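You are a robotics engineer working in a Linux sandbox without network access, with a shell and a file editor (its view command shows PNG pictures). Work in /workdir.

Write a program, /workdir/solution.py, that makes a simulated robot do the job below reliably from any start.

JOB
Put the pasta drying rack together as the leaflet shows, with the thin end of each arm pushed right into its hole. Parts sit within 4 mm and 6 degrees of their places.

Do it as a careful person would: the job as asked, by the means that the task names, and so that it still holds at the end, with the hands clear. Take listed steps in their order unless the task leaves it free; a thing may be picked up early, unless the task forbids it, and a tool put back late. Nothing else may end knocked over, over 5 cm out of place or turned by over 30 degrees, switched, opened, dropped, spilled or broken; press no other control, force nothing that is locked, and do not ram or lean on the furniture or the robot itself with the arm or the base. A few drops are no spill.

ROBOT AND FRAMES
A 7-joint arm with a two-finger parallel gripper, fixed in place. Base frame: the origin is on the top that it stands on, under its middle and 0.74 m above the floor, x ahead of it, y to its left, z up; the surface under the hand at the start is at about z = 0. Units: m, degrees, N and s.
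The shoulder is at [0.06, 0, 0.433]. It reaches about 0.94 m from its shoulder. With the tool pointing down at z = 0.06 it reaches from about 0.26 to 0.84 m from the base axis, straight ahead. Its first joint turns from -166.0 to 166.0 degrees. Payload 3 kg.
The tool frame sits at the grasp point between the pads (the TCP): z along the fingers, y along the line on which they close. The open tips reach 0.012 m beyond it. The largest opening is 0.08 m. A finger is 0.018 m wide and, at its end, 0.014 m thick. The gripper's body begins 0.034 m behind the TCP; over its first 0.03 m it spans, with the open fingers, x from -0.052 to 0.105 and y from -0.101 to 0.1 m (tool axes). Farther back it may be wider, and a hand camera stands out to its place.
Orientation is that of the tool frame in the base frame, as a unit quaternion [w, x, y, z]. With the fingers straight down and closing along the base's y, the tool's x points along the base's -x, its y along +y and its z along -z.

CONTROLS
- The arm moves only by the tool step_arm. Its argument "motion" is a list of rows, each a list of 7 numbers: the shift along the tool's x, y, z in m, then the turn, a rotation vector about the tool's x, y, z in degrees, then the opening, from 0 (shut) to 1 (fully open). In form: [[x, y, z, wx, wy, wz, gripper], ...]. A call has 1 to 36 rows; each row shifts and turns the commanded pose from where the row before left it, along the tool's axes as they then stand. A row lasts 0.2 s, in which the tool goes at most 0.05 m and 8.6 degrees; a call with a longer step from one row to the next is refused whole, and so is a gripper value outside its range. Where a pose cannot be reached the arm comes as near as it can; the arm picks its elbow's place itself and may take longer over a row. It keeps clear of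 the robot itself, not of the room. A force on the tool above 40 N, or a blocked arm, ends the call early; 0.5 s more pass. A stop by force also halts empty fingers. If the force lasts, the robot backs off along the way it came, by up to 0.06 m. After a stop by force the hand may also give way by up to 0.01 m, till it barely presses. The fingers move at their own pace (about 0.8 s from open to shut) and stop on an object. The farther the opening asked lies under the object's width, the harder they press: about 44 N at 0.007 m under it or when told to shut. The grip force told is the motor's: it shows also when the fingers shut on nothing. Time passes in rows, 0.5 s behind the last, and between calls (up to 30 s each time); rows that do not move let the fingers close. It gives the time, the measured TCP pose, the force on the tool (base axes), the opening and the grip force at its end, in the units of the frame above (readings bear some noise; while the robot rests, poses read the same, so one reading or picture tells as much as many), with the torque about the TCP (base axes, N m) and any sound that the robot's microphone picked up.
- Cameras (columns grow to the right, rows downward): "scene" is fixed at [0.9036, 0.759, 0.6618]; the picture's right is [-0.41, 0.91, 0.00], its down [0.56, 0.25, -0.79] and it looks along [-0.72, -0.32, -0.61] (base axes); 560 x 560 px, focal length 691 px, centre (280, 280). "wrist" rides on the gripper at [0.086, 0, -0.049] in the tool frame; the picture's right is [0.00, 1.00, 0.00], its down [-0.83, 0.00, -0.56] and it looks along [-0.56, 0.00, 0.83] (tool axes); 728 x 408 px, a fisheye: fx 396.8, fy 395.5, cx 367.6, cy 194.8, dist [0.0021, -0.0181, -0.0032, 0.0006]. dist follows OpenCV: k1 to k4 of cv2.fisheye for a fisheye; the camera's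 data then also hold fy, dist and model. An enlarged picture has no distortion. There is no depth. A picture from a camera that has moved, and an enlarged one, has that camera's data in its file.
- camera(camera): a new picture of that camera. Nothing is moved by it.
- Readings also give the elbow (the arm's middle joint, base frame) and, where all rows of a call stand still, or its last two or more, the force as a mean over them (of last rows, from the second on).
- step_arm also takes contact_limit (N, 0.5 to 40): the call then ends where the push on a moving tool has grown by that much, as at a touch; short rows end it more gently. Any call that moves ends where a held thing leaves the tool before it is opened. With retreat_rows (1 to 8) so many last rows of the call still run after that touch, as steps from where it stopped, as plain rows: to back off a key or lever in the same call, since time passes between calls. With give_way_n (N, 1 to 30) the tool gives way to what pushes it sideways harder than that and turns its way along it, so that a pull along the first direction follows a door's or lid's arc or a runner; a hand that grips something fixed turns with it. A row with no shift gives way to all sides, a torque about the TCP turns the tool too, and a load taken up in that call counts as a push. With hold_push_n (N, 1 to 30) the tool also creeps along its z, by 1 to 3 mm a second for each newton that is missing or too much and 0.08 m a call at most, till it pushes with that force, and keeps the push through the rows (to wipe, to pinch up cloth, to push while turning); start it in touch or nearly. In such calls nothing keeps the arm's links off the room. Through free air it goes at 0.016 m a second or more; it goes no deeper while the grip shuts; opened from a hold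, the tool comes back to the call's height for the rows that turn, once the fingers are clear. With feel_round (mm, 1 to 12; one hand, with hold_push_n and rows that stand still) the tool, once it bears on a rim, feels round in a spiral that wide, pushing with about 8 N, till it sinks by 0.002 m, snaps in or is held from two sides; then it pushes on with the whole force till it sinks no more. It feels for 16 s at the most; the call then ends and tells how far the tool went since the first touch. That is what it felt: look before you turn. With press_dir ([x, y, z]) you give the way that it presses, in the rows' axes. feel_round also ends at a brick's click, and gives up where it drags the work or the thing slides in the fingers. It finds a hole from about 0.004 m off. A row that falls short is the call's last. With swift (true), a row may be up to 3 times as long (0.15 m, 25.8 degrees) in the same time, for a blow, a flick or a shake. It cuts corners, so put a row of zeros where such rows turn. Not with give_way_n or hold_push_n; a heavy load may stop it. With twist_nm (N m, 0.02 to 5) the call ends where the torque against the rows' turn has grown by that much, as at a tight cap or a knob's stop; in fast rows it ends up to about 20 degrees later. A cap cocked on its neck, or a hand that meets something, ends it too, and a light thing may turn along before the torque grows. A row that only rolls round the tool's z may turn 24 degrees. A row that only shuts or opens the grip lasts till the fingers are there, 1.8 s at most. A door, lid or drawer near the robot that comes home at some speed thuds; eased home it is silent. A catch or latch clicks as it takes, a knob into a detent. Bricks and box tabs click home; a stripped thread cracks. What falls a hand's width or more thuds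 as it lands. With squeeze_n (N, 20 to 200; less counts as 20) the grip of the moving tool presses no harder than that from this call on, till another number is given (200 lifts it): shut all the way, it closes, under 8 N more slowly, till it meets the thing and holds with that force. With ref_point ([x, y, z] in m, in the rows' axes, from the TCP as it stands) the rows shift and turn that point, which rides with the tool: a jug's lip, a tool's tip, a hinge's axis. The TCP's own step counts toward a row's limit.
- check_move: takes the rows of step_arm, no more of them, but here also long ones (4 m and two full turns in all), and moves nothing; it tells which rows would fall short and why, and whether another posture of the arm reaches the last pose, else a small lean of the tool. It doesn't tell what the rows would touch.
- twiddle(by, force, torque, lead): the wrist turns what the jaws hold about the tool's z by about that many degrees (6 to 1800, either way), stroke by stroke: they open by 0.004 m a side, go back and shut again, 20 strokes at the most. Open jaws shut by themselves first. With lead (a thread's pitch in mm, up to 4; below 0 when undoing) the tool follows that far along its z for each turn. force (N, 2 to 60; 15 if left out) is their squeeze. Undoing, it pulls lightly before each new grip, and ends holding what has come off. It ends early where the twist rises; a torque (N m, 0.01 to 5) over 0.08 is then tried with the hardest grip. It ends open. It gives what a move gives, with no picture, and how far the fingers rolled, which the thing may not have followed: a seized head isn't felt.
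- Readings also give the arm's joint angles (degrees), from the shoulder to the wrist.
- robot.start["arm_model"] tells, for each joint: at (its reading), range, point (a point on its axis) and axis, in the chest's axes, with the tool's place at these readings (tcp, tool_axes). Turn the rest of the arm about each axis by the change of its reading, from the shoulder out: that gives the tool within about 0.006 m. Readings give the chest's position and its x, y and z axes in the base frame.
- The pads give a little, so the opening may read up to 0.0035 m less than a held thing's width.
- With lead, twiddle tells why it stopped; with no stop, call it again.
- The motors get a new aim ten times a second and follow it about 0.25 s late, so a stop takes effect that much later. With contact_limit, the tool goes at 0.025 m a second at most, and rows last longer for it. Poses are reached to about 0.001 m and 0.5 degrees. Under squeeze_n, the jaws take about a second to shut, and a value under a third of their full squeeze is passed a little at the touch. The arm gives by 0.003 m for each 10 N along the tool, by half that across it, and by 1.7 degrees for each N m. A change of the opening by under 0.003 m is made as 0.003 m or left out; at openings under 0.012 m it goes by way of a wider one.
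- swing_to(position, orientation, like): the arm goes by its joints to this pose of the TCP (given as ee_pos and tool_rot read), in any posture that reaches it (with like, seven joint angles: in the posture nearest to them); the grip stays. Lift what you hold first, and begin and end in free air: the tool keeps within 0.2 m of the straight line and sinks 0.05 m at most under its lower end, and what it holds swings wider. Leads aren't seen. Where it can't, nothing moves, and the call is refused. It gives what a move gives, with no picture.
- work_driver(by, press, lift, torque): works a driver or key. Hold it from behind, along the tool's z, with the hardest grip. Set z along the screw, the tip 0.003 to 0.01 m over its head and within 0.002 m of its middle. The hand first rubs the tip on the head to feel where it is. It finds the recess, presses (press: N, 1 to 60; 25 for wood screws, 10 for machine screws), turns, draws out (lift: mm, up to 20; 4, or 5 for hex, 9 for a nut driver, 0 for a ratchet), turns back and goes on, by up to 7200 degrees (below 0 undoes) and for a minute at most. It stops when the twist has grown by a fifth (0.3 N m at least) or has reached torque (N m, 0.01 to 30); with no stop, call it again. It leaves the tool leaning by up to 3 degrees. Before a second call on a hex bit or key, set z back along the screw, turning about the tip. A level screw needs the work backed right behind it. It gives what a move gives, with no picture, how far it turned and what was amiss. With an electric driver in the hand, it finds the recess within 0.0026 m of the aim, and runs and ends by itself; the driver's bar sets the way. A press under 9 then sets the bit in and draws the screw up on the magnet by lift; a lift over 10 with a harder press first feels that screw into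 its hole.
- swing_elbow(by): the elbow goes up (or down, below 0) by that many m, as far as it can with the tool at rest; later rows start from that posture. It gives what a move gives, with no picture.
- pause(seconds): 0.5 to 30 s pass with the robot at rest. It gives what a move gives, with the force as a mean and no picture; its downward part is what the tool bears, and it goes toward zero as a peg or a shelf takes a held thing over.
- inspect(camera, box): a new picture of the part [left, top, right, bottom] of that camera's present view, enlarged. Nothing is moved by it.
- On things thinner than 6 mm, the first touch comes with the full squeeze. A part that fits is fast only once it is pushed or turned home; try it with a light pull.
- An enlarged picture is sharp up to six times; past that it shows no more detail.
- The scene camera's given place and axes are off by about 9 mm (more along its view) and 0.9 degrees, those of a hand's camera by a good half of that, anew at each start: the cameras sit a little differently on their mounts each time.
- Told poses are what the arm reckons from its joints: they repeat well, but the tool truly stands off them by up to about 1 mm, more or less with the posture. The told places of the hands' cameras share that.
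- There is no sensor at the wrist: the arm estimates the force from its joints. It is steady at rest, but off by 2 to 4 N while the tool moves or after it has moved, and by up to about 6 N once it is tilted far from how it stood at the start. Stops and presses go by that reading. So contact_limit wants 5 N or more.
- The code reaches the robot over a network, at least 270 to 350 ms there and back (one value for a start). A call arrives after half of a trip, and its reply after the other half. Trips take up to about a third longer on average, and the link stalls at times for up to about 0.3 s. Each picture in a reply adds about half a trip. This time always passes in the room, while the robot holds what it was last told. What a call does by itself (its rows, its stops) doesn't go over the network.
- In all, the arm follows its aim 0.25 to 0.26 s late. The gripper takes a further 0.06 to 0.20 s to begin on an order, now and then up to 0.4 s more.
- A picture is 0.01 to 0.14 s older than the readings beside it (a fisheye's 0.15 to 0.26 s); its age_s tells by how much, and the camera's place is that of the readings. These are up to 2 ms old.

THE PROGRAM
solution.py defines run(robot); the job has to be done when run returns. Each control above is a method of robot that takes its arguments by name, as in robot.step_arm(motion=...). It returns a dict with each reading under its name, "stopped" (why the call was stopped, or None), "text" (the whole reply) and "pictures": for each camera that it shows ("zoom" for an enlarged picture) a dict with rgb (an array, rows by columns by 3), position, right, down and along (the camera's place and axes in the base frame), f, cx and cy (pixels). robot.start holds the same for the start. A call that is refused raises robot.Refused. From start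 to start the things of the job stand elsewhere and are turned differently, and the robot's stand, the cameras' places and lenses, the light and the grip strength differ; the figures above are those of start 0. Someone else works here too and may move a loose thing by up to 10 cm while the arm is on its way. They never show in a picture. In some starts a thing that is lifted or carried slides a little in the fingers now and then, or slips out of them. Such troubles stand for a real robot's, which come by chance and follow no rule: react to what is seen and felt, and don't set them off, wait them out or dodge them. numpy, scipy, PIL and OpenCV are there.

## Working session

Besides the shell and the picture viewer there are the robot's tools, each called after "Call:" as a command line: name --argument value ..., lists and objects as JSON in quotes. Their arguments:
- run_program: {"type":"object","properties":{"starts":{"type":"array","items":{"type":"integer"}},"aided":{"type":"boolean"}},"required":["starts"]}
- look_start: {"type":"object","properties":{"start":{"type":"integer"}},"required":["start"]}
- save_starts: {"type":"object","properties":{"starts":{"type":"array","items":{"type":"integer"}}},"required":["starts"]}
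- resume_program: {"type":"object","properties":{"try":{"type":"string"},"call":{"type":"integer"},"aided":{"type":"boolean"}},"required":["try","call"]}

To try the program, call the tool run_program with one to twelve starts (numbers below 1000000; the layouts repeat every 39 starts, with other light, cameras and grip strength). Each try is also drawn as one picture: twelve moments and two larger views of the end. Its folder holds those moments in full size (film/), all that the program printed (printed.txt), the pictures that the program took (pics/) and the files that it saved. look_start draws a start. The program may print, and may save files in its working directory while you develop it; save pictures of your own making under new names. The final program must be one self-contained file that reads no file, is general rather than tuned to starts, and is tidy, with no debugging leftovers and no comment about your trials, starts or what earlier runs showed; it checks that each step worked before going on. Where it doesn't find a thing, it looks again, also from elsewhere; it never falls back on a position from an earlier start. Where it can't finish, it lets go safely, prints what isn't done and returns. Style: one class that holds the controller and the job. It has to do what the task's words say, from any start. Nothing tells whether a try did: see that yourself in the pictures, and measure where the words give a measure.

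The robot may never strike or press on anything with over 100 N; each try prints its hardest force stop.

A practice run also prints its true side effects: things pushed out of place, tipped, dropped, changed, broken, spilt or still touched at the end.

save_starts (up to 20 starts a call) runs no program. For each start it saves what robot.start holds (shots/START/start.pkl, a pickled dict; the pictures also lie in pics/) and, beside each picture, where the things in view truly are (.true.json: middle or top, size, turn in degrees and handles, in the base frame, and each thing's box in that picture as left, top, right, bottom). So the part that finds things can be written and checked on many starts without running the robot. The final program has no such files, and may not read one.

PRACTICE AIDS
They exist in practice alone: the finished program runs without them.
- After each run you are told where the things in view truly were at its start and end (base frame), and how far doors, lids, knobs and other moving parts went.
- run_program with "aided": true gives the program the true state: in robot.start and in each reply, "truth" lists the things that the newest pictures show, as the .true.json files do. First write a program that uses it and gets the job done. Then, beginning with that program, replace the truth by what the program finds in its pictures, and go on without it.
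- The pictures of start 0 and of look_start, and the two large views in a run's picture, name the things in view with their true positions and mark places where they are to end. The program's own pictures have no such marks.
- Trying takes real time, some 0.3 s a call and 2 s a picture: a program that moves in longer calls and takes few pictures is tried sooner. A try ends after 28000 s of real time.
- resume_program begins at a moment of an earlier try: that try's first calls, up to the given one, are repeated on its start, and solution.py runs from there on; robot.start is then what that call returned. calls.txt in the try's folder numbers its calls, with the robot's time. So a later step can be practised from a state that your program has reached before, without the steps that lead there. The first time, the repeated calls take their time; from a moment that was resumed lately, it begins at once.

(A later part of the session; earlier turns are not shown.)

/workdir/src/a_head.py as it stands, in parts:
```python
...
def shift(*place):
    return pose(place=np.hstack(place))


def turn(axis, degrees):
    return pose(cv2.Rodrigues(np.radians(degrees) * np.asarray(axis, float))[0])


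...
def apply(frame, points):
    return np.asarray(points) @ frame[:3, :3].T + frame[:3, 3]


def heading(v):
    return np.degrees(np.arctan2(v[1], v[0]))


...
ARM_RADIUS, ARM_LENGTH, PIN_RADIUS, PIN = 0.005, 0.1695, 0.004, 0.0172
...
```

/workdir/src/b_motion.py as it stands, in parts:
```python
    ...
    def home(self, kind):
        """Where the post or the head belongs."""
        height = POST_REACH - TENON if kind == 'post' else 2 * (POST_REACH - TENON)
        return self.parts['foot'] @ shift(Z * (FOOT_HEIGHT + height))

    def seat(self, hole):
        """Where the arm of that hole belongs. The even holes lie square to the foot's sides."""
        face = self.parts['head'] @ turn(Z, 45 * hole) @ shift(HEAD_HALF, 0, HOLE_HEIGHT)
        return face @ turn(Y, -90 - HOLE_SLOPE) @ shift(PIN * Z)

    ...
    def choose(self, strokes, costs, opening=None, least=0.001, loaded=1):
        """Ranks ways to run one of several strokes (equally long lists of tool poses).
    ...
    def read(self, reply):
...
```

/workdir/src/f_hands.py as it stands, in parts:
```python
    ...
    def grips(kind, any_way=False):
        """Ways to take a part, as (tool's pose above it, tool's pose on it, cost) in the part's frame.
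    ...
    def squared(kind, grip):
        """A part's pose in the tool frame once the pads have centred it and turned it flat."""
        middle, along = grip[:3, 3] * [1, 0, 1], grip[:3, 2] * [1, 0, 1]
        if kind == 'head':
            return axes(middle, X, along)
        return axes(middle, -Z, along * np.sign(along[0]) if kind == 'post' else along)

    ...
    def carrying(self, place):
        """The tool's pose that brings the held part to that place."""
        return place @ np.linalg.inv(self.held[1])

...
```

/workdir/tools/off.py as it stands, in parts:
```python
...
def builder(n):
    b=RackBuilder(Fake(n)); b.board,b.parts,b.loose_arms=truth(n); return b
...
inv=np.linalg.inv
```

```bash
cd /workdir; cat > tools/why.py <<'EOF'
exec(open('tools/off.py').read())
for n in (1,15,18,26,34):
    b=builder(n); print(n,'head',apply(inv(b.board),b.parts['head'][:3,3]),'r',np.linalg.norm(b.parts['head'][:2,3]).round(3))
for n in range(39):
    T=json.load(open(f'/workdir/shots/{n}/pics/000_scene.true.json'))['things']; b=builder(n)
    for t in T:
        if 'shirt' in t['name']: print(n,apply(inv(b.board),t['centre']),{k:v for k,v in t.items() if k in('size','foot_top_z')}); last=t
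print(last)
for n in (0,12,24,25):
    b=builder(n); b.parts['post']=b.home('post'); b.parts['head']=b.home('head'); b.loose_arms=[]
    print(n,'foot r',np.linalg.norm(b.parts['foot'][:2,3]).round(3),'bearing',round(heading(b.parts['foot'][:3,3])))
    for gi,(a,o,c) in enumerate(b.grips('arm')[:9:3]):
      b.held=('arm',b.squared('arm',inv(o))); cs=[]
      for h in range(8):
        b.filled={k for k in range(8) if k!=h and (h%2 or k%2==0)}
        rolls=(0, 10, -10, 25, -25, 45, -45)
        S=[[b.carrying(shift(rise * Z) @ b.seat(h) @ shift(Z * (depth - PIN)) @ turn(Z, roll)) for depth, rise in ((0.042, 0.03), (-0.01, 0.03), (-0.007, 0), (0.007, 0), (PIN + 0.003, 0))] for roll in rolls]
        r=b.choose(S,[abs(x)/25 for x in rolls],0.022,loaded=3); cs.append('%d:%s'%((heading(-b.seat(h)[:3,2])-heading(b.parts['foot'][:3,3])+180)%360-180,'%.1f'%r[0][2] if r else 'NONE'))
      print('  ',gi,*cs)
EOF
python3 tools/why.py
```

```text
1 head [0.113 0.134 0.012] r 0.782
15 head [0.172 0.132 0.012] r 0.731
18 head [0.143 0.137 0.012] r 0.577
26 head [0.073 0.137 0.012] r 0.653
34 head [0.195 0.114 0.012] r 0.856
4 [0.131 0.274 0.032] {}
5 [0.142 0.28  0.032] {}
11 [0.17  0.303 0.032] {}
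13 [0.152 0.285 0.032] {}
18 [0.154 0.275 0.032] {}
20 [0.14  0.278 0.032] {}
28 [0.202 0.285 0.032] {}
29 [0.114 0.285 0.032] {}
31 [0.184 0.291 0.032] {}
{'name': 'green t-shirt', 'centre': [0.533, -0.64, 0.032], 'corners': [[0.432, -0.59, 0.004], [0.581, -0.758, 0.008], [0.632, -0.685, 0.002], [0.463, -0.541, 0.004]], 'top_z': 0.111, 'own_corners': [[0.454, -0.645, 0.001], [0.526, -0.636, 0.001], [0.583, -0.739, 0.001], [0.478, -0.564, 0.001]], 'lies_open': 0.21, 'neck': [0.617, -0.663, 0.005], 'box': [379, 84, 491, 186]}
0 foot r 0.572 bearing 65
   0 165:0.8 -149:NONE -104:0.6 -59:0.6 -14:0.6 30:0.7 75:0.7 120:0.8
   1 165:0.8 -149:1.7 -104:0.6 -59:0.6 -14:0.6 30:0.7 75:0.7 120:0.8
   2 165:1.3 -149:0.9 -104:0.6 -59:0.6 -14:0.7 30:0.7 75:0.7 120:0.8
12 foot r 0.596 bearing 64
   0 -15:0.6 29:0.7 74:0.7 119:0.8 164:0.8 -150:NONE -105:0.6 -60:0.6
   1 -15:0.6 29:0.7 74:0.7 119:0.8 164:0.8 -150:1.7 -105:0.6 -60:0.6
   2 -15:1.1 29:1.0 74:0.7 119:0.8 164:1.2 -150:0.9 -105:0.6 -60:0.6
24 foot r 0.527 bearing 23
   0 -155:NONE -110:0.6 -65:0.6 -20:0.6 24:0.6 69:0.7 114:0.7 159:NONE
   1 -155:1.4 -110:0.7 -65:0.6 -20:0.6 24:0.6 69:0.7 114:0.7 159:1.1
   2 -155:2.0 -110:0.6 -65:0.6 -20:0.6 24:0.7 69:0.7 114:0.7 159:NONE
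25 foot r 0.435 bearing 54
   0 -143:2.9 -98:0.6 -53:0.6 -8:0.6 36:0.7 81:0.7 126:1.2 171:NONE
   1 -143:NONE -98:0.7 -53:0.6 -8:0.6 36:0.7 81:0.7 126:1.2 171:NONE
   2 -143:2.6 -98:0.6 -53:0.6 -8:0.6 36:0.7 81:0.7 126:1.2 171:NONE
```

```bash
cd /workdir; ls; wc -l src/*.py dev/*.py tools/*.py; cat src/a_head.py
```

```text
dev
out
pics
runs
shots
solution.py
src
start0
tools
   226 src/a_head.py
   256 src/b_motion.py
   153 src/c_vision.py
   122 src/d_find.py
   115 src/e_stock.py
   138 src/f_hands.py
   194 src/g_job.py
    69 dev/base.py
     4 dev/cal9.py
    10 dev/e1.py
    12 dev/e10.py
    16 dev/e11.py
    12 dev/e12.py
    21 dev/e2.py
    10 dev/e3.py
    14 dev/e4.py
    28 dev/e5.py
    41 dev/e6.py
    37 dev/e7.py
    10 dev/e8.py
    19 dev/e9.py
    27 dev/kin.py
    93 dev/vis.py
    37 dev/x.py
     7 tools/bd.py
    28 tools/cal1.py
    13 tools/col.py
    22 tools/col2.py
    33 tools/env.py
    28 tools/feas.py
    18 tools/hand.py
    19 tools/hole.py
    10 tools/ih.py
    14 tools/k1.py
    17 tools/leaf.py
    19 tools/lg.py
    12 tools/m.py
    18 tools/mont.py
    27 tools/off.py
    11 tools/ov.py
    28 tools/sch.py
    19 tools/st.py
    25 tools/summ.py
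    19 tools/why.py
  2051 total
"""Puts the pasta drying rack together in the leaflet's order.

The post goes into the foot, the head onto the post, then come the four arms
that run square to the foot's sides and last the four diagonal ones.

Poses are 4 x 4 matrices in the base frame unless they are named otherwise.
Lengths are in m, joint angles in radians and all other angles in degrees.
"""
import functools
import itertools

import cv2
import numpy as np
from scipy.sparse.csgraph import dijkstra
from scipy.spatial.transform import Rotation

X, Y, Z = np.eye(3)


def unit(v):
    return v / (np.linalg.norm(v, axis=-1, keepdims=True) + 1e-12)


def pose(rotation=np.eye(3), place=(0, 0, 0)):
    result = np.eye(4)
    result[:3, :3], result[:3, 3] = rotation, place
    return result


def shift(*place):
    return pose(place=np.hstack(place))


def turn(axis, degrees):
    return pose(cv2.Rodrigues(np.radians(degrees) * np.asarray(axis, float))[0])


def nudge(six):
    """The pose for a shift and a rotation vector in radians."""
    return pose(cv2.Rodrigues(np.asarray(six[3:], float))[0], six[:3])


def axes(place, x, z):
    """The pose at a place with that z axis, and its x axis as near to x as can be."""
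    z = unit(z)
    y = unit(np.cross(z, x))
    return pose(np.column_stack([np.cross(y, z), y, z]), place)


def apply(frame, points):
    return np.asarray(points) @ frame[:3, :3].T + frame[:3, 3]


def heading(v):
    return np.degrees(np.arctan2(v[1], v[0]))


def gap(a, b):
    """Distance and angle between two poses."""
    angle = Rotation.from_matrix(a[:3, :3].T @ b[:3, :3]).magnitude()
    return np.linalg.norm(a[:3, 3] - b[:3, 3]), np.degrees(angle)


def between(a, b, step, degrees):
    """Evenly spaced poses on the straight way from a to b, without a."""
    distance, angle = gap(a, b)
    count = int(max(1, np.ceil(distance / step - 1e-6), np.ceil(angle / degrees - 1e-6)))
    spin = Rotation.from_matrix(a[:3, :3].T @ b[:3, :3]).as_rotvec()
    return [pose(a[:3, :3] @ cv2.Rodrigues(spin * t)[0], a[:3, 3] + t * (b[:3, 3] - a[:3, 3]))
            for t in np.arange(1, count + 1) / count]


def ramp(value, none, full):
    return np.clip((value - none) / (full - none), 0, 1)


def prism(sides, *levels):
    """Corners of a convex body round z, from (distance of its faces, height) pairs."""
    a = 2 * np.pi * (np.arange(sides) + 0.5) / sides
    ring = np.column_stack([np.cos(a), np.sin(a), 0 * a]) / np.cos(np.pi / sides)
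    return np.vstack([radius * ring + height * Z for radius, height in levels])


def block(half, radius, middle=(0, 0, 0)):
    """Corners of a box with rounded edges."""
    signs = np.array(list(itertools.product((-1, 1), repeat=3)))
    ways = unit(np.array([w for w in itertools.product(range(3), repeat=3) if max(w) == 2], float))
    return (signs[:, None] * (np.array(half) - radius + radius * ways)).reshape(-1, 3) + middle


def rim(x, y, width, weights):
    """Four strips round a rectangle, for a pattern."""
    return [(strip, weights) for strip in ((-x, x, y, y + width), (-x, x, -y - width, -y),
                                           (x, x + width, -y, y), (-x - width, -x, -y, y))]


def balls(radius, first, last=None, count=1):
    """A row of spheres, as x, y, z, radius."""
    return [(*p, radius) for p in np.linspace(first, first if last is None else last, count)]


# The kit. The foot's and the head's frames lie in their undersides, the post's in
# its middle and an arm's in its thin tip; z runs along the post, and toward that tip.
KIT = {'foot': 1, 'post': 1, 'head': 1, 'arm': 8}
BOARD_HALF, BOARD_TOP = (0.33, 0.15), 0.012
RAIL_TOP, RAILS_Y = 0.024, (-0.09, 0.0)
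FOOT_HALF, FOOT_HEIGHT = 0.088, 0.034
POST_HALF, POST_REACH, TENON_HALF, TENON = 0.013, 0.114, 0.008, 0.024
HEAD_HALF, HEAD_HEIGHT, HOLE_HEIGHT, HOLE_SLOPE = 0.029, 0.047, 0.0368, 2.0
ARM_RADIUS, ARM_LENGTH, PIN_RADIUS, PIN = 0.005, 0.1695, 0.004, 0.0172

# Each part as convex pieces, for finding its outline in a picture.
SHAPES = {
    'board': [block((*BOARD_HALF, BOARD_TOP / 2), 0.002, Z * BOARD_TOP / 2)],
    'foot': [block((FOOT_HALF, FOOT_HALF, FOOT_HEIGHT / 2), 0.003, Z * FOOT_HEIGHT / 2)],
    'post': [block((POST_HALF, POST_HALF, POST_REACH - TENON), 0.002),
             prism(4, (TENON_HALF - 0.0015, -POST_REACH), (TENON_HALF, 0.0015 - POST_REACH),
                   (TENON_HALF, POST_REACH - 0.0015), (TENON_HALF - 0.0015, POST_REACH))],
    'head': [prism(8, (HEAD_HALF - 0.0015, 0), (HEAD_HALF, 0.0015),
                   (HEAD_HALF, HEAD_HEIGHT - 0.0015), (HEAD_HALF - 0.0015, HEAD_HEIGHT))],
    'arm': [prism(24, (ARM_RADIUS - 0.001, -ARM_LENGTH), (ARM_RADIUS, 0.001 - ARM_LENGTH),
                  (ARM_RADIUS, -PIN)),
            prism(24, (PIN_RADIUS, -PIN), (PIN_RADIUS, -0.0012), (PIN_RADIUS - 0.0012, 0))],
}

# Flat faces within that outline whose rims show from near by.
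FACES = {'head': [prism(8, (HEAD_HALF - 0.0015, HEAD_HEIGHT))]}

# Each part as boxes (frame, half sizes, padding) where it is in the way, and as spheres when held.
BOXES = {
    'foot': [(shift(Z * FOOT_HEIGHT / 2), (FOOT_HALF, FOOT_HALF, FOOT_HEIGHT / 2), 0)],
    'post': [(np.eye(4), (POST_HALF, POST_HALF, POST_REACH), 0)],
    'head': [(shift(Z * HEAD_HEIGHT / 2) @ turn(Z, 45 * k), (HEAD_HALF, 0.012, HEAD_HEIGHT / 2), 0)
             for k in range(4)],
    'arm': [(shift(-Z * ARM_LENGTH / 2), (0, 0, ARM_LENGTH / 2 - 0.003), ARM_RADIUS)],
}
LOADS = {
    'post': balls(0.018, -0.1 * Z, 0.1 * Z, 11),
    'head': balls(0.034, 0.021 * Z, 0.026 * Z, 2),
    'arm': balls(0.006, -0.165 * Z, -0.005 * Z, 21),
}

# What each thing looks like from above: rectangles (x from, x to, y from, y to), each with
# what speaks for and against it there, as weights of table, board, pale and dark wood.
PALE, DARK = np.eye(4)[2:]
PATTERNS = {
    'board': [((-0.33, 0.33, -0.15, 0.15), (-1, 1, 0, 0)), ((-0.29, 0.29, -0.13, 0.04), (PALE + DARK) / 2)]
    + rim(0.335, 0.155, 0.035, (0.1, -0.1, 0, 0)),
    'foot': [((-0.085, 0.085, -0.085, 0.085), DARK)] + rim(0.092, 0.092, 0.012, -DARK / 4),
    'post': [((-0.11, 0.11, -0.011, 0.011), PALE)] + rim(0.118, 0.018, 0.012, -PALE / 3),
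    'head': [((-0.022, 0.022, -0.022, 0.022), DARK)] + rim(0.035, 0.035, 0.01, -DARK / 4),
    'arm': [((-0.082, 0.082, -0.003, 0.003), PALE)] + rim(0.087, 0.007, 0.005, -PALE / 4),
}
# The height at which each pattern is sought, the size of the cells and the angles to try.
SEARCHES = {'board': (0.012, 0.008, range(0, 360, 3)), 'foot': (0.046, 0.004, range(0, 90, 2)),
            'post': (0.03, 0.003, range(0, 180, 3)), 'head': (0.045, 0.003, range(0, 90, 30)),
            'arm': (0.025, 0.002, range(0, 180, 2))}
# How far a part that was seen lying may be off, along and about its own axes.
SPREADS = {'board': (0.01, 0.01, 0.0002, 0.02, 0.02, 2), 'foot': (0.01, 0.01, 0.0002, 0.02, 0.02, 3),
           'head': (0.006, 0.006, 0.0003, 0.1, 0.1, 6), 'post': (0.002, 0.005, 0.005, 3, 1, 1),
           'arm': (0.002, 0.005, 0.005, 3, 1, 0)}

# The robot as spheres: the links by the joint that carries them, measured from the
# shoulder with the arm straight up, and the hand in the tool frame.
UPRIGHT = np.radians([0, 0, 0, 0, 0, 180, 0])
LINKS = {
    2: balls(0.065, (0, 0, 0.12), (0, 0, 0.22), 3) + balls(0.06, (0.08, 0.055, 0.316)),
    3: balls(0.06, (0.08, -0.055, 0.316), (0.08, 0, 0.316), 2)
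    + balls(0.06, (0.05, -0.03, 0.37), (0, 0, 0.43), 2),
    4: balls(0.058, (0, 0, 0.47), (0, 0.03, 0.53), 3) + balls(0.036, (0, 0.075, 0.56), (0, 0.092, 0.65), 4)
    + balls(0.053, (0, 0.08, 0.7), (0, 0.03, 0.7), 3),
    5: balls(0.053, (0, -0.005, 0.7), (0.088, 0, 0.7), 4) + balls(0.048, (0.088, 0, 0.738), (0.088, 0, 0.67), 3),
}
HAND = (balls(0.046, (0, 0, -0.155), (0, 0, -0.135), 2)
        + balls(0.028, (-0.018, -0.066, -0.133), (0.018, -0.066, -0.133), 2)
        + balls(0.014, (0, 0.06, -0.125), (0, 0.1, -0.12), 3)
        + balls(0.027, (0, -0.078, -0.092), (0, 0.078, -0.092), 6)
        + balls(0.025, (0, -0.08, -0.068), (0, 0.08, -0.068), 7)
        + balls(0.013, (-0.007, -0.089, -0.049), (-0.007, 0.089, -0.049), 12)
        + balls(0.013, (0.007, -0.089, -0.049), (0.007, 0.089, -0.049), 12)
        + balls(0.021, (-0.04, 0, -0.061), (-0.04, 0, -0.076), 2)
        + balls(0.013, (0.04, 0, -0.092), (0.075, 0, -0.078), 3) + balls(0.022, (0.097, 0, -0.067)))
FINGER = ([(x, y, z, 0.0045) for x in (-0.005, 0.005) for y in (0.004, 0.01) for z in (0.0075, 0, -0.007)]
          + balls(0.0105, (0, 0.012, -0.017), (0, 0.016, -0.029), 2))
FINGER_BOXES = [(0.007, 0.002, (0.0095, 0.007, 0.01)), (0.014, -0.022, (0.0105, 0.013, 0.016))]
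FULL_OPENING = 0.08
SIGHT = 30  # from the tool's z to the middle of the view that the fingers leave free
MOUNT_SPREAD = (0.006, 0.006, 0.009, 0.6, 0.6, 0.6)

# For each part the opening with which it is approached and its width between the pads.
OPENINGS = {'post': 0.044, 'head': FULL_OPENING, 'arm': 0.022}
WIDTHS = {'post': 2 * POST_HALF, 'head': 2 * HEAD_HALF, 'arm': 2 * ARM_RADIUS}
# Where the camera looks, one after another, for the parts: x and y on the board, the
# distance, and the way that the hand faces with the leeway in that.
OUTLOOKS = [(0, -0.01, 0.46, 90, 0), (-0.17, -0.04, 0.33, 0, 0), (0.17, -0.04, 0.33, 0, 0),
            (0, -0.2, 0.4, 90, 180), (-0.3, -0.2, 0.35, 90, 180), (0.3, -0.2, 0.35, 90, 180),
            (0.35, 0.05, 0.35, 90, 180), (-0.35, 0.05, 0.35, 90, 180), (0, 0.08, 0.4, 90, 180)]


def middle_of(kind, place):
    return apply(place, BOXES[kind][0][0][:3, 3])


class RackBuilder:
    """Drives the robot through the job."""

    def __init__(self, robot):
        self.robot = robot
        self.random = np.random.default_rng(0)
        self.held = None
        self.read(robot.start)
        self.aim = self.tool.copy()
        self.opening = FULL_OPENING
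        self.model_arm(robot.start)
        self.lens = self.keep(robot.start['pictures']['wrist'])
        self.wrist = np.linalg.inv(self.tool) @ self.lens['frame']
        self.mount = np.eye(4)
        self.board = None
        self.parts = {}
        self.loose_arms = []
        self.filled = set()
        self.fixed = set()
        self.bare = []
        self.source = None
        self.next_hole = None
        self.stale = True
```

```bash
cd /workdir; cat src/b_motion.py
```

```text
    # ---- The arm's kinematics ----

    def model_arm(self, start):
        model, chest = start['arm_model'], np.array(start['chest position'])
        self.reference, self.limits = np.radians(model['at']), np.radians(model['range'])
        self.pivots, self.hinges = np.array(model['point']) + chest, unit(np.array(model['axis']))
        self.twists = np.zeros((7, 4, 4))
        for twist, pivot, hinge in zip(self.twists, self.pivots, self.hinges):
            twist[:3, :3], twist[:3, 3] = np.cross(np.eye(3), hinge), np.cross(pivot, hinge)
        self.flange = axes(np.array(model['tcp']) + chest, *np.array(model['tool_axes'])[[0, 2]])
        upright = self.links(UPRIGHT[None])[0]
        self.link_balls = {
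            joint: np.c_[apply(np.linalg.inv(upright[joint]), np.array(row)[:, :3] + self.pivots[1]),
                         np.array(row)[:, 3]]
            for joint, row in LINKS.items()}

    def links(self, postures):
        """How each link is moved from the reference posture."""
        angle = (postures - self.reference)[..., None, None]
        moves = np.eye(4) + np.sin(angle) * self.twists + (1 - np.cos(angle)) * (self.twists @ self.twists)
        for joint in range(1, 7):
            moves[:, joint] = moves[:, joint - 1] @ moves[:, joint]
        return moves

    def forward(self, postures):
        """The tool's poses and Jacobians."""
        moves = self.links(postures)
        tools = moves[:, 6] @ self.flange
        hinges = (moves[..., :3, :3] @ self.hinges[..., None])[..., 0]
        pivots = (moves[..., :3, :3] @ self.pivots[..., None])[..., 0] + moves[..., :3, 3]
        columns = np.concatenate([np.cross(hinges, tools[:, None, :3, 3] - pivots), hinges], 2)
        return tools, columns.transpose(0, 2, 1)

    def solve(self, targets, postures, rounds, spare):
        """Moves postures to the targets by the least joint motion, as the robot does."""
        low, high = self.limits[:, 0] + spare, self.limits[:, 1] - spare
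        for _ in range(rounds):
            tools, jacobian = self.forward(postures)
            spin = Rotation.from_matrix(targets[:, :3, :3] @ tools[:, :3, :3].transpose(0, 2, 1))
            error = np.c_[targets[:, :3, 3] - tools[:, :3, 3], spin.as_rotvec()]
            normal = jacobian @ jacobian.transpose(0, 2, 1) + 1e-4 * np.eye(6)
            step = (jacobian.transpose(0, 2, 1) @ np.linalg.solve(normal, error[..., None]))[..., 0]
            step /= np.maximum(1, np.abs(step).max(1, keepdims=True) / 0.4)
            postures = np.clip(postures + step, low, high)
        return postures, np.linalg.norm(error * [1, 1, 1, 0.1, 0.1, 0.1], axis=1) < 5e-4

    # ---- What is in the way ----

    @staticmethod
    def boxes(things, margin=0):
        """The boxes, as (frame, half sizes, padding), of things given as (kind, pose)."""
        return [(place @ frame, half, padding + margin)
                for kind, place in things for frame, half, padding in BOXES[kind]]

    def things(self):
        """The parts whose places are known, as (kind, pose)."""
        arms = self.loose_arms + [self.seat(hole) for hole in self.filled]
        return list(self.parts.items()) + [('arm', arm) for arm in arms]

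    def home(self, kind):
        """Where the post or the head belongs."""
        height = POST_REACH - TENON if kind == 'post' else 2 * (POST_REACH - TENON)
        return self.parts['foot'] @ shift(Z * (FOOT_HEIGHT + height))

    def seat(self, hole):
        """Where the arm of that hole belongs. The even holes lie square to the foot's sides."""
        face = self.parts['head'] @ turn(Z, 45 * hole) @ shift(HEAD_HALF, 0, HOLE_HEIGHT)
        return face @ turn(Y, -90 - HOLE_SLOPE) @ shift(PIN * Z)

    def obstacles(self):
        boxes = [(shift(0, 0, -0.5), (3, 3, 0.5), 0),
                 (shift(-0.03, 0.04, 0.05), (0.185, 0.2, 0.05), 0),
                 (shift(-0.165, 0.15, 0.7), (0, 0, 0.7), 0.06)]
        if self.board is not None:
            # Behind the board stand the leaflet, cloths and the wall.
            near = [(np.eye(4), (*BOARD_HALF, BOARD_TOP), 0),
                    (shift(0, 0.168, 0) @ turn(X, 56) @ shift(0, 0.16, -0.1), (0.7, 0.16, 0.1), 0),
                    (shift(0.2, 0.3, 0), (0.14, 0.11, 0.09), 0.02),
                    (shift(0, 0.9, 0), (3, 0.5, 3), 0)]
            near += [(shift(side * 0.2125, y, 0.02), (0.086, 0.006, 0.008), 0)
                     for side in (-1, 1) for y in RAILS_Y]
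            boxes += [(self.board @ frame, half, padding) for frame, half, padding in near]
        return boxes + self.boxes(self.things())

    def clearance(self, postures, opening=None, loaded=True, boxes=None):
        """The least room round the robot and its load; the upper links count as a little thicker."""
        finger = np.array(FINGER) + [0, (self.opening if opening is None else opening) / 2, 0, 0]
        hand = np.vstack([np.array(HAND) + [0, 0, 0, 0.003], finger, finger * [1, -1, 1, 1]])
        if self.held and loaded:
            load = np.array(LOADS[self.held[0]])
            hand = np.vstack([hand, np.c_[apply(self.held[1], load[:, :3]), load[:, 3]]])
        rows = {joint: row + [0, 0, 0, 0.01] for joint, row in self.link_balls.items()}
        rows[6] = np.c_[apply(self.flange, hand[:, :3]), hand[:, 3]]
        moves = self.links(postures)
        centres = np.concatenate([moves[:, joint, :3, :3] @ row[:, :3].T + moves[:, joint, :3, 3:]
                                  for joint, row in rows.items()], 2).astype(np.float32)
        radii = np.concatenate([row[:, 3] for row in rows.values()]).astype(np.float32)
        far_end = len(rows[2]) + len(rows[3])
        trunk = centres[:, :, far_end:] - self.pivots[1][:, None]
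        trunk[:, 2] = np.maximum(trunk[:, 2] - 0.1, 0)
        room = (np.linalg.norm(trunk, axis=1) - 0.13 - radii[far_end:]).min(1)
        for frame, half, padding in self.obstacles() if boxes is None else boxes:
            back = np.linalg.inv(frame).astype(np.float32)
            out = np.abs(back[:3, :3] @ centres + back[:3, 3:]) - np.float32(half)[:, None]
            distance = np.sqrt((np.maximum(out, 0) ** 2).sum(1)) + np.minimum(out.max(1), 0)
            room = np.minimum(room, (distance - radii).min(1) - padding)
        return room

    # ---- Planning ----

    def seeds(self, tool):
        """Postures to start from, with the elbow and the wrist to either side."""
        bearing = heading(tool[:3, 3] - 0.2 * tool[:3, 2])
        roll = (bearing + 180 - heading(np.cross(tool[:3, 1], -Z)) + 225) % 360 - 225
        guesses = [(bearing + side, 20, -side, 115, 0, 50, last) for side in (0, -35, 35, -70, 70)
                   for last in (roll, roll + 360 * (1 if roll < -45 else -1)) if -290 < last < 200]
        return np.vstack([np.clip(np.radians(guesses), *self.limits.T), self.joints])

    def choose(self, strokes, costs, opening=None, least=0.001, loaded=1):
        """Ranks ways to run one of several strokes (equally long lists of tool poses).

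        Returns (stroke's number, posture at its first pose, cost), best first. The load
        is minded on the first `loaded` poses only.
        """
        strokes = np.array(strokes)
        seeds = [self.seeds(stroke[0]) for stroke in strokes]
        which = np.repeat(np.arange(len(strokes)), [len(s) for s in seeds])
        postures, good = self.solve(strokes[which, 0], np.vstack(seeds), 25, 0.12)
        which, first = which[good], postures[good]
        postures, room, ease = first, np.full(len(first), np.inf), np.full(len(first), np.inf)
        for k in range(strokes.shape[1]):
            if not len(which):
                return []
            postures, good = self.solve(strokes[which, k], postures, 6, 0.07)
            here = self.clearance(postures, opening, k < loaded)
            room = np.minimum(room, here)
            stiffness = np.linalg.svd(self.forward(postures)[1], compute_uv=False)[:, -1]
            spare = np.minimum(postures - self.limits[:, 0], self.limits[:, 1] - postures).min(1)
            ease = np.minimum(ease, np.minimum(stiffness / 0.12, spare / 0.35))
            good &= (here > (max(least, 0.008) if k == 0 else least)) & (ease > 0.2) & (postures[:, 5] < 2.3)
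            which, first, postures, room, ease = (a[good] for a in (which, first, postures, room, ease))
        cost = (np.asarray(costs)[which] + 2 * (1 - np.minimum(room / 0.012, 1)) ** 2
                + 3 * (1 - np.minimum(ease, 1)) ** 2 + 0.08 * np.linalg.norm(first - self.joints, axis=1)
                + 0.15 * first[:, 2] ** 2 + 0.05 * first[:, 4] ** 2)
        return [(which[k], first[k], cost[k]) for k in np.argsort(cost)]

    def route(self, goal):
        """Postures through which straight joint motions lead to the goal, or None."""
        ends = np.array([self.joints, goal])
        end_room = self.clearance(ends)
        end_places = self.forward(ends)[0][:, :3, 3]

        def is_free(a, b, wanted):
            postures = np.linspace(a, b, 2 + int(np.abs(a - b) @ [36, 36, 30, 24, 12, 12, 8]))
            away = np.linalg.norm(self.forward(postures)[0][:, None, :3, 3] - end_places, axis=2)
            needed = np.minimum(wanted, (np.minimum(end_room, wanted) - 0.003 + 0.08 * away).min(1))
            return (self.clearance(postures[::6]) > needed[::6]).all() and (self.clearance(postures) > needed).all()

        for wanted, count in ((0.03, 200), (0.015, 400), (0.006, 600)):
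            if is_free(*ends, wanted):
                return [goal]
            share = np.clip(self.random.uniform(-0.5, 1.5, (count, 1)), 0, 1)
            size = self.random.uniform(0.1, 1, (count, 1))
            scatter = self.random.normal([0, -0.35, 0, -0.1, 0, 0, 0], [0.4, 0.3, 0.3, 0.3, 0.3, 0.3, 0.3], (count, 7))
            nodes = np.clip(ends[0] + share * (ends[1] - ends[0]) + size * scatter,
                            self.limits[:, 0] + 0.1, self.limits[:, 1] - 0.1)
            nodes = np.vstack([ends, nodes[(self.clearance(nodes) > wanted) & (nodes[:, 5] < 2.2)]])
            lengths = np.linalg.norm((nodes[:, None] - nodes) * [1, 1, 0.8, 0.8, 0.4, 0.4, 0.3], axis=2) + 0.25
            lengths = lengths ** 1.3
            checked = set()
            while len(checked) < 2 * count:
                before = dijkstra(lengths, indices=1, return_predecessors=True)[1]
                if before[0] < 0:
                    break
                path = [0]
                while path[-1] != 1:
                    path.append(before[path[-1]])
                for a, b in zip(path, path[1:]):
                    if (a, b) not in checked:
                        checked.add((a, b))
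                        if not is_free(nodes[a], nodes[b], wanted):
                            lengths[a, b] = lengths[b, a] = np.inf
                            break
                else:
                    return list(nodes[path[1:]])
        return None

    # ---- Moving ----

    def read(self, reply):
        w, x, y, z = reply['tool_rot']
        self.tool = pose(Rotation.from_quat([x, y, z, w]).as_matrix(), reply['ee_pos'])
        self.joints = np.radians(reply['joint angles'])
        self.width = reply['grip_width']
        if self.held and self.width < WIDTHS[self.held[0]] - 0.006:
            kind, self.held, self.aim = self.held[0], None, self.tool.copy()
            raise RuntimeError(f'The {kind} slipped out of the fingers.')
        return reply

    def run_rows(self, poses, **options):
        """Commands the tool through the poses. Returns whether it got to the last one."""
        rows, before = [], self.aim
        for target in poses:
            step = np.linalg.inv(before) @ target
            spin = Rotation.from_matrix(step[:3, :3]).as_rotvec(degrees=True)
            rows.append([*step[:3, 3].tolist(), *spin.tolist(), self.opening / FULL_OPENING])
            before = target
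        for k in range(0, len(rows), 36):
            reply = self.read(self.robot.step_arm(motion=rows[k:k + 36], **options))
            if reply['stopped']:
                break
        distance, angle = gap(self.tool, before)
        arrived = not reply['stopped'] and distance < 0.008 and angle < 3
        self.aim = before if arrived else self.tool.copy()
        return arrived

    def glide(self, target, step=0.02, **options):
        return self.run_rows(between(self.aim, target, step, 4) + [target], **options)

    def set_opening(self, opening, **options):
        self.opening = opening
        self.run_rows([self.aim] * 2, **options)

    def swing(self, posture):
        """Goes to a posture by the joints, in pieces that keep the tool near a straight line."""
        places = self.forward(np.linspace(self.joints, posture, 9))[0][:, :3, 3]
        bow = np.linalg.norm(places - np.linspace(places[0], places[-1], 9), axis=1).max()
        if bow > 0.08 or places[:, 2].min() < places[[0, -1], 2].min() - 0.025:
            return self.swing((self.joints + posture) / 2) and self.swing(posture)
        target = self.forward(posture[None])[0][0]
        x, y, z, w = Rotation.from_matrix(target[:3, :3]).as_quat().tolist()
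        try:
            reply = self.read(self.robot.swing_to(position=target[:3, 3].tolist(), orientation=[w, x, y, z],
                                                  like=np.degrees(posture).tolist()))
        except self.robot.Refused:
            return False
        arrived = not reply['stopped'] and gap(self.tool, target)[0] < 0.008
        self.aim = target if arrived else self.tool.copy()
        if reply['stopped']:
            raise RuntimeError('The arm was stopped on its way.')
        return arrived

    def go(self, strokes, costs, travel=None, **options):
        """Takes the tool to the start of the best stroke, with the fingers set to `travel` if given.

        Returns that stroke's number, or None.
        """
        ranked = self.choose(strokes, costs, **options)
        if ranked and travel not in (None, self.opening):
            self.set_opening(travel)
        for number, posture, _ in ranked[:2] + ranked[2::max(1, len(ranked) // 4)]:
            path = self.route(posture)
            if path is not None and all(self.swing(step) for step in path):
                return number
        return None
```

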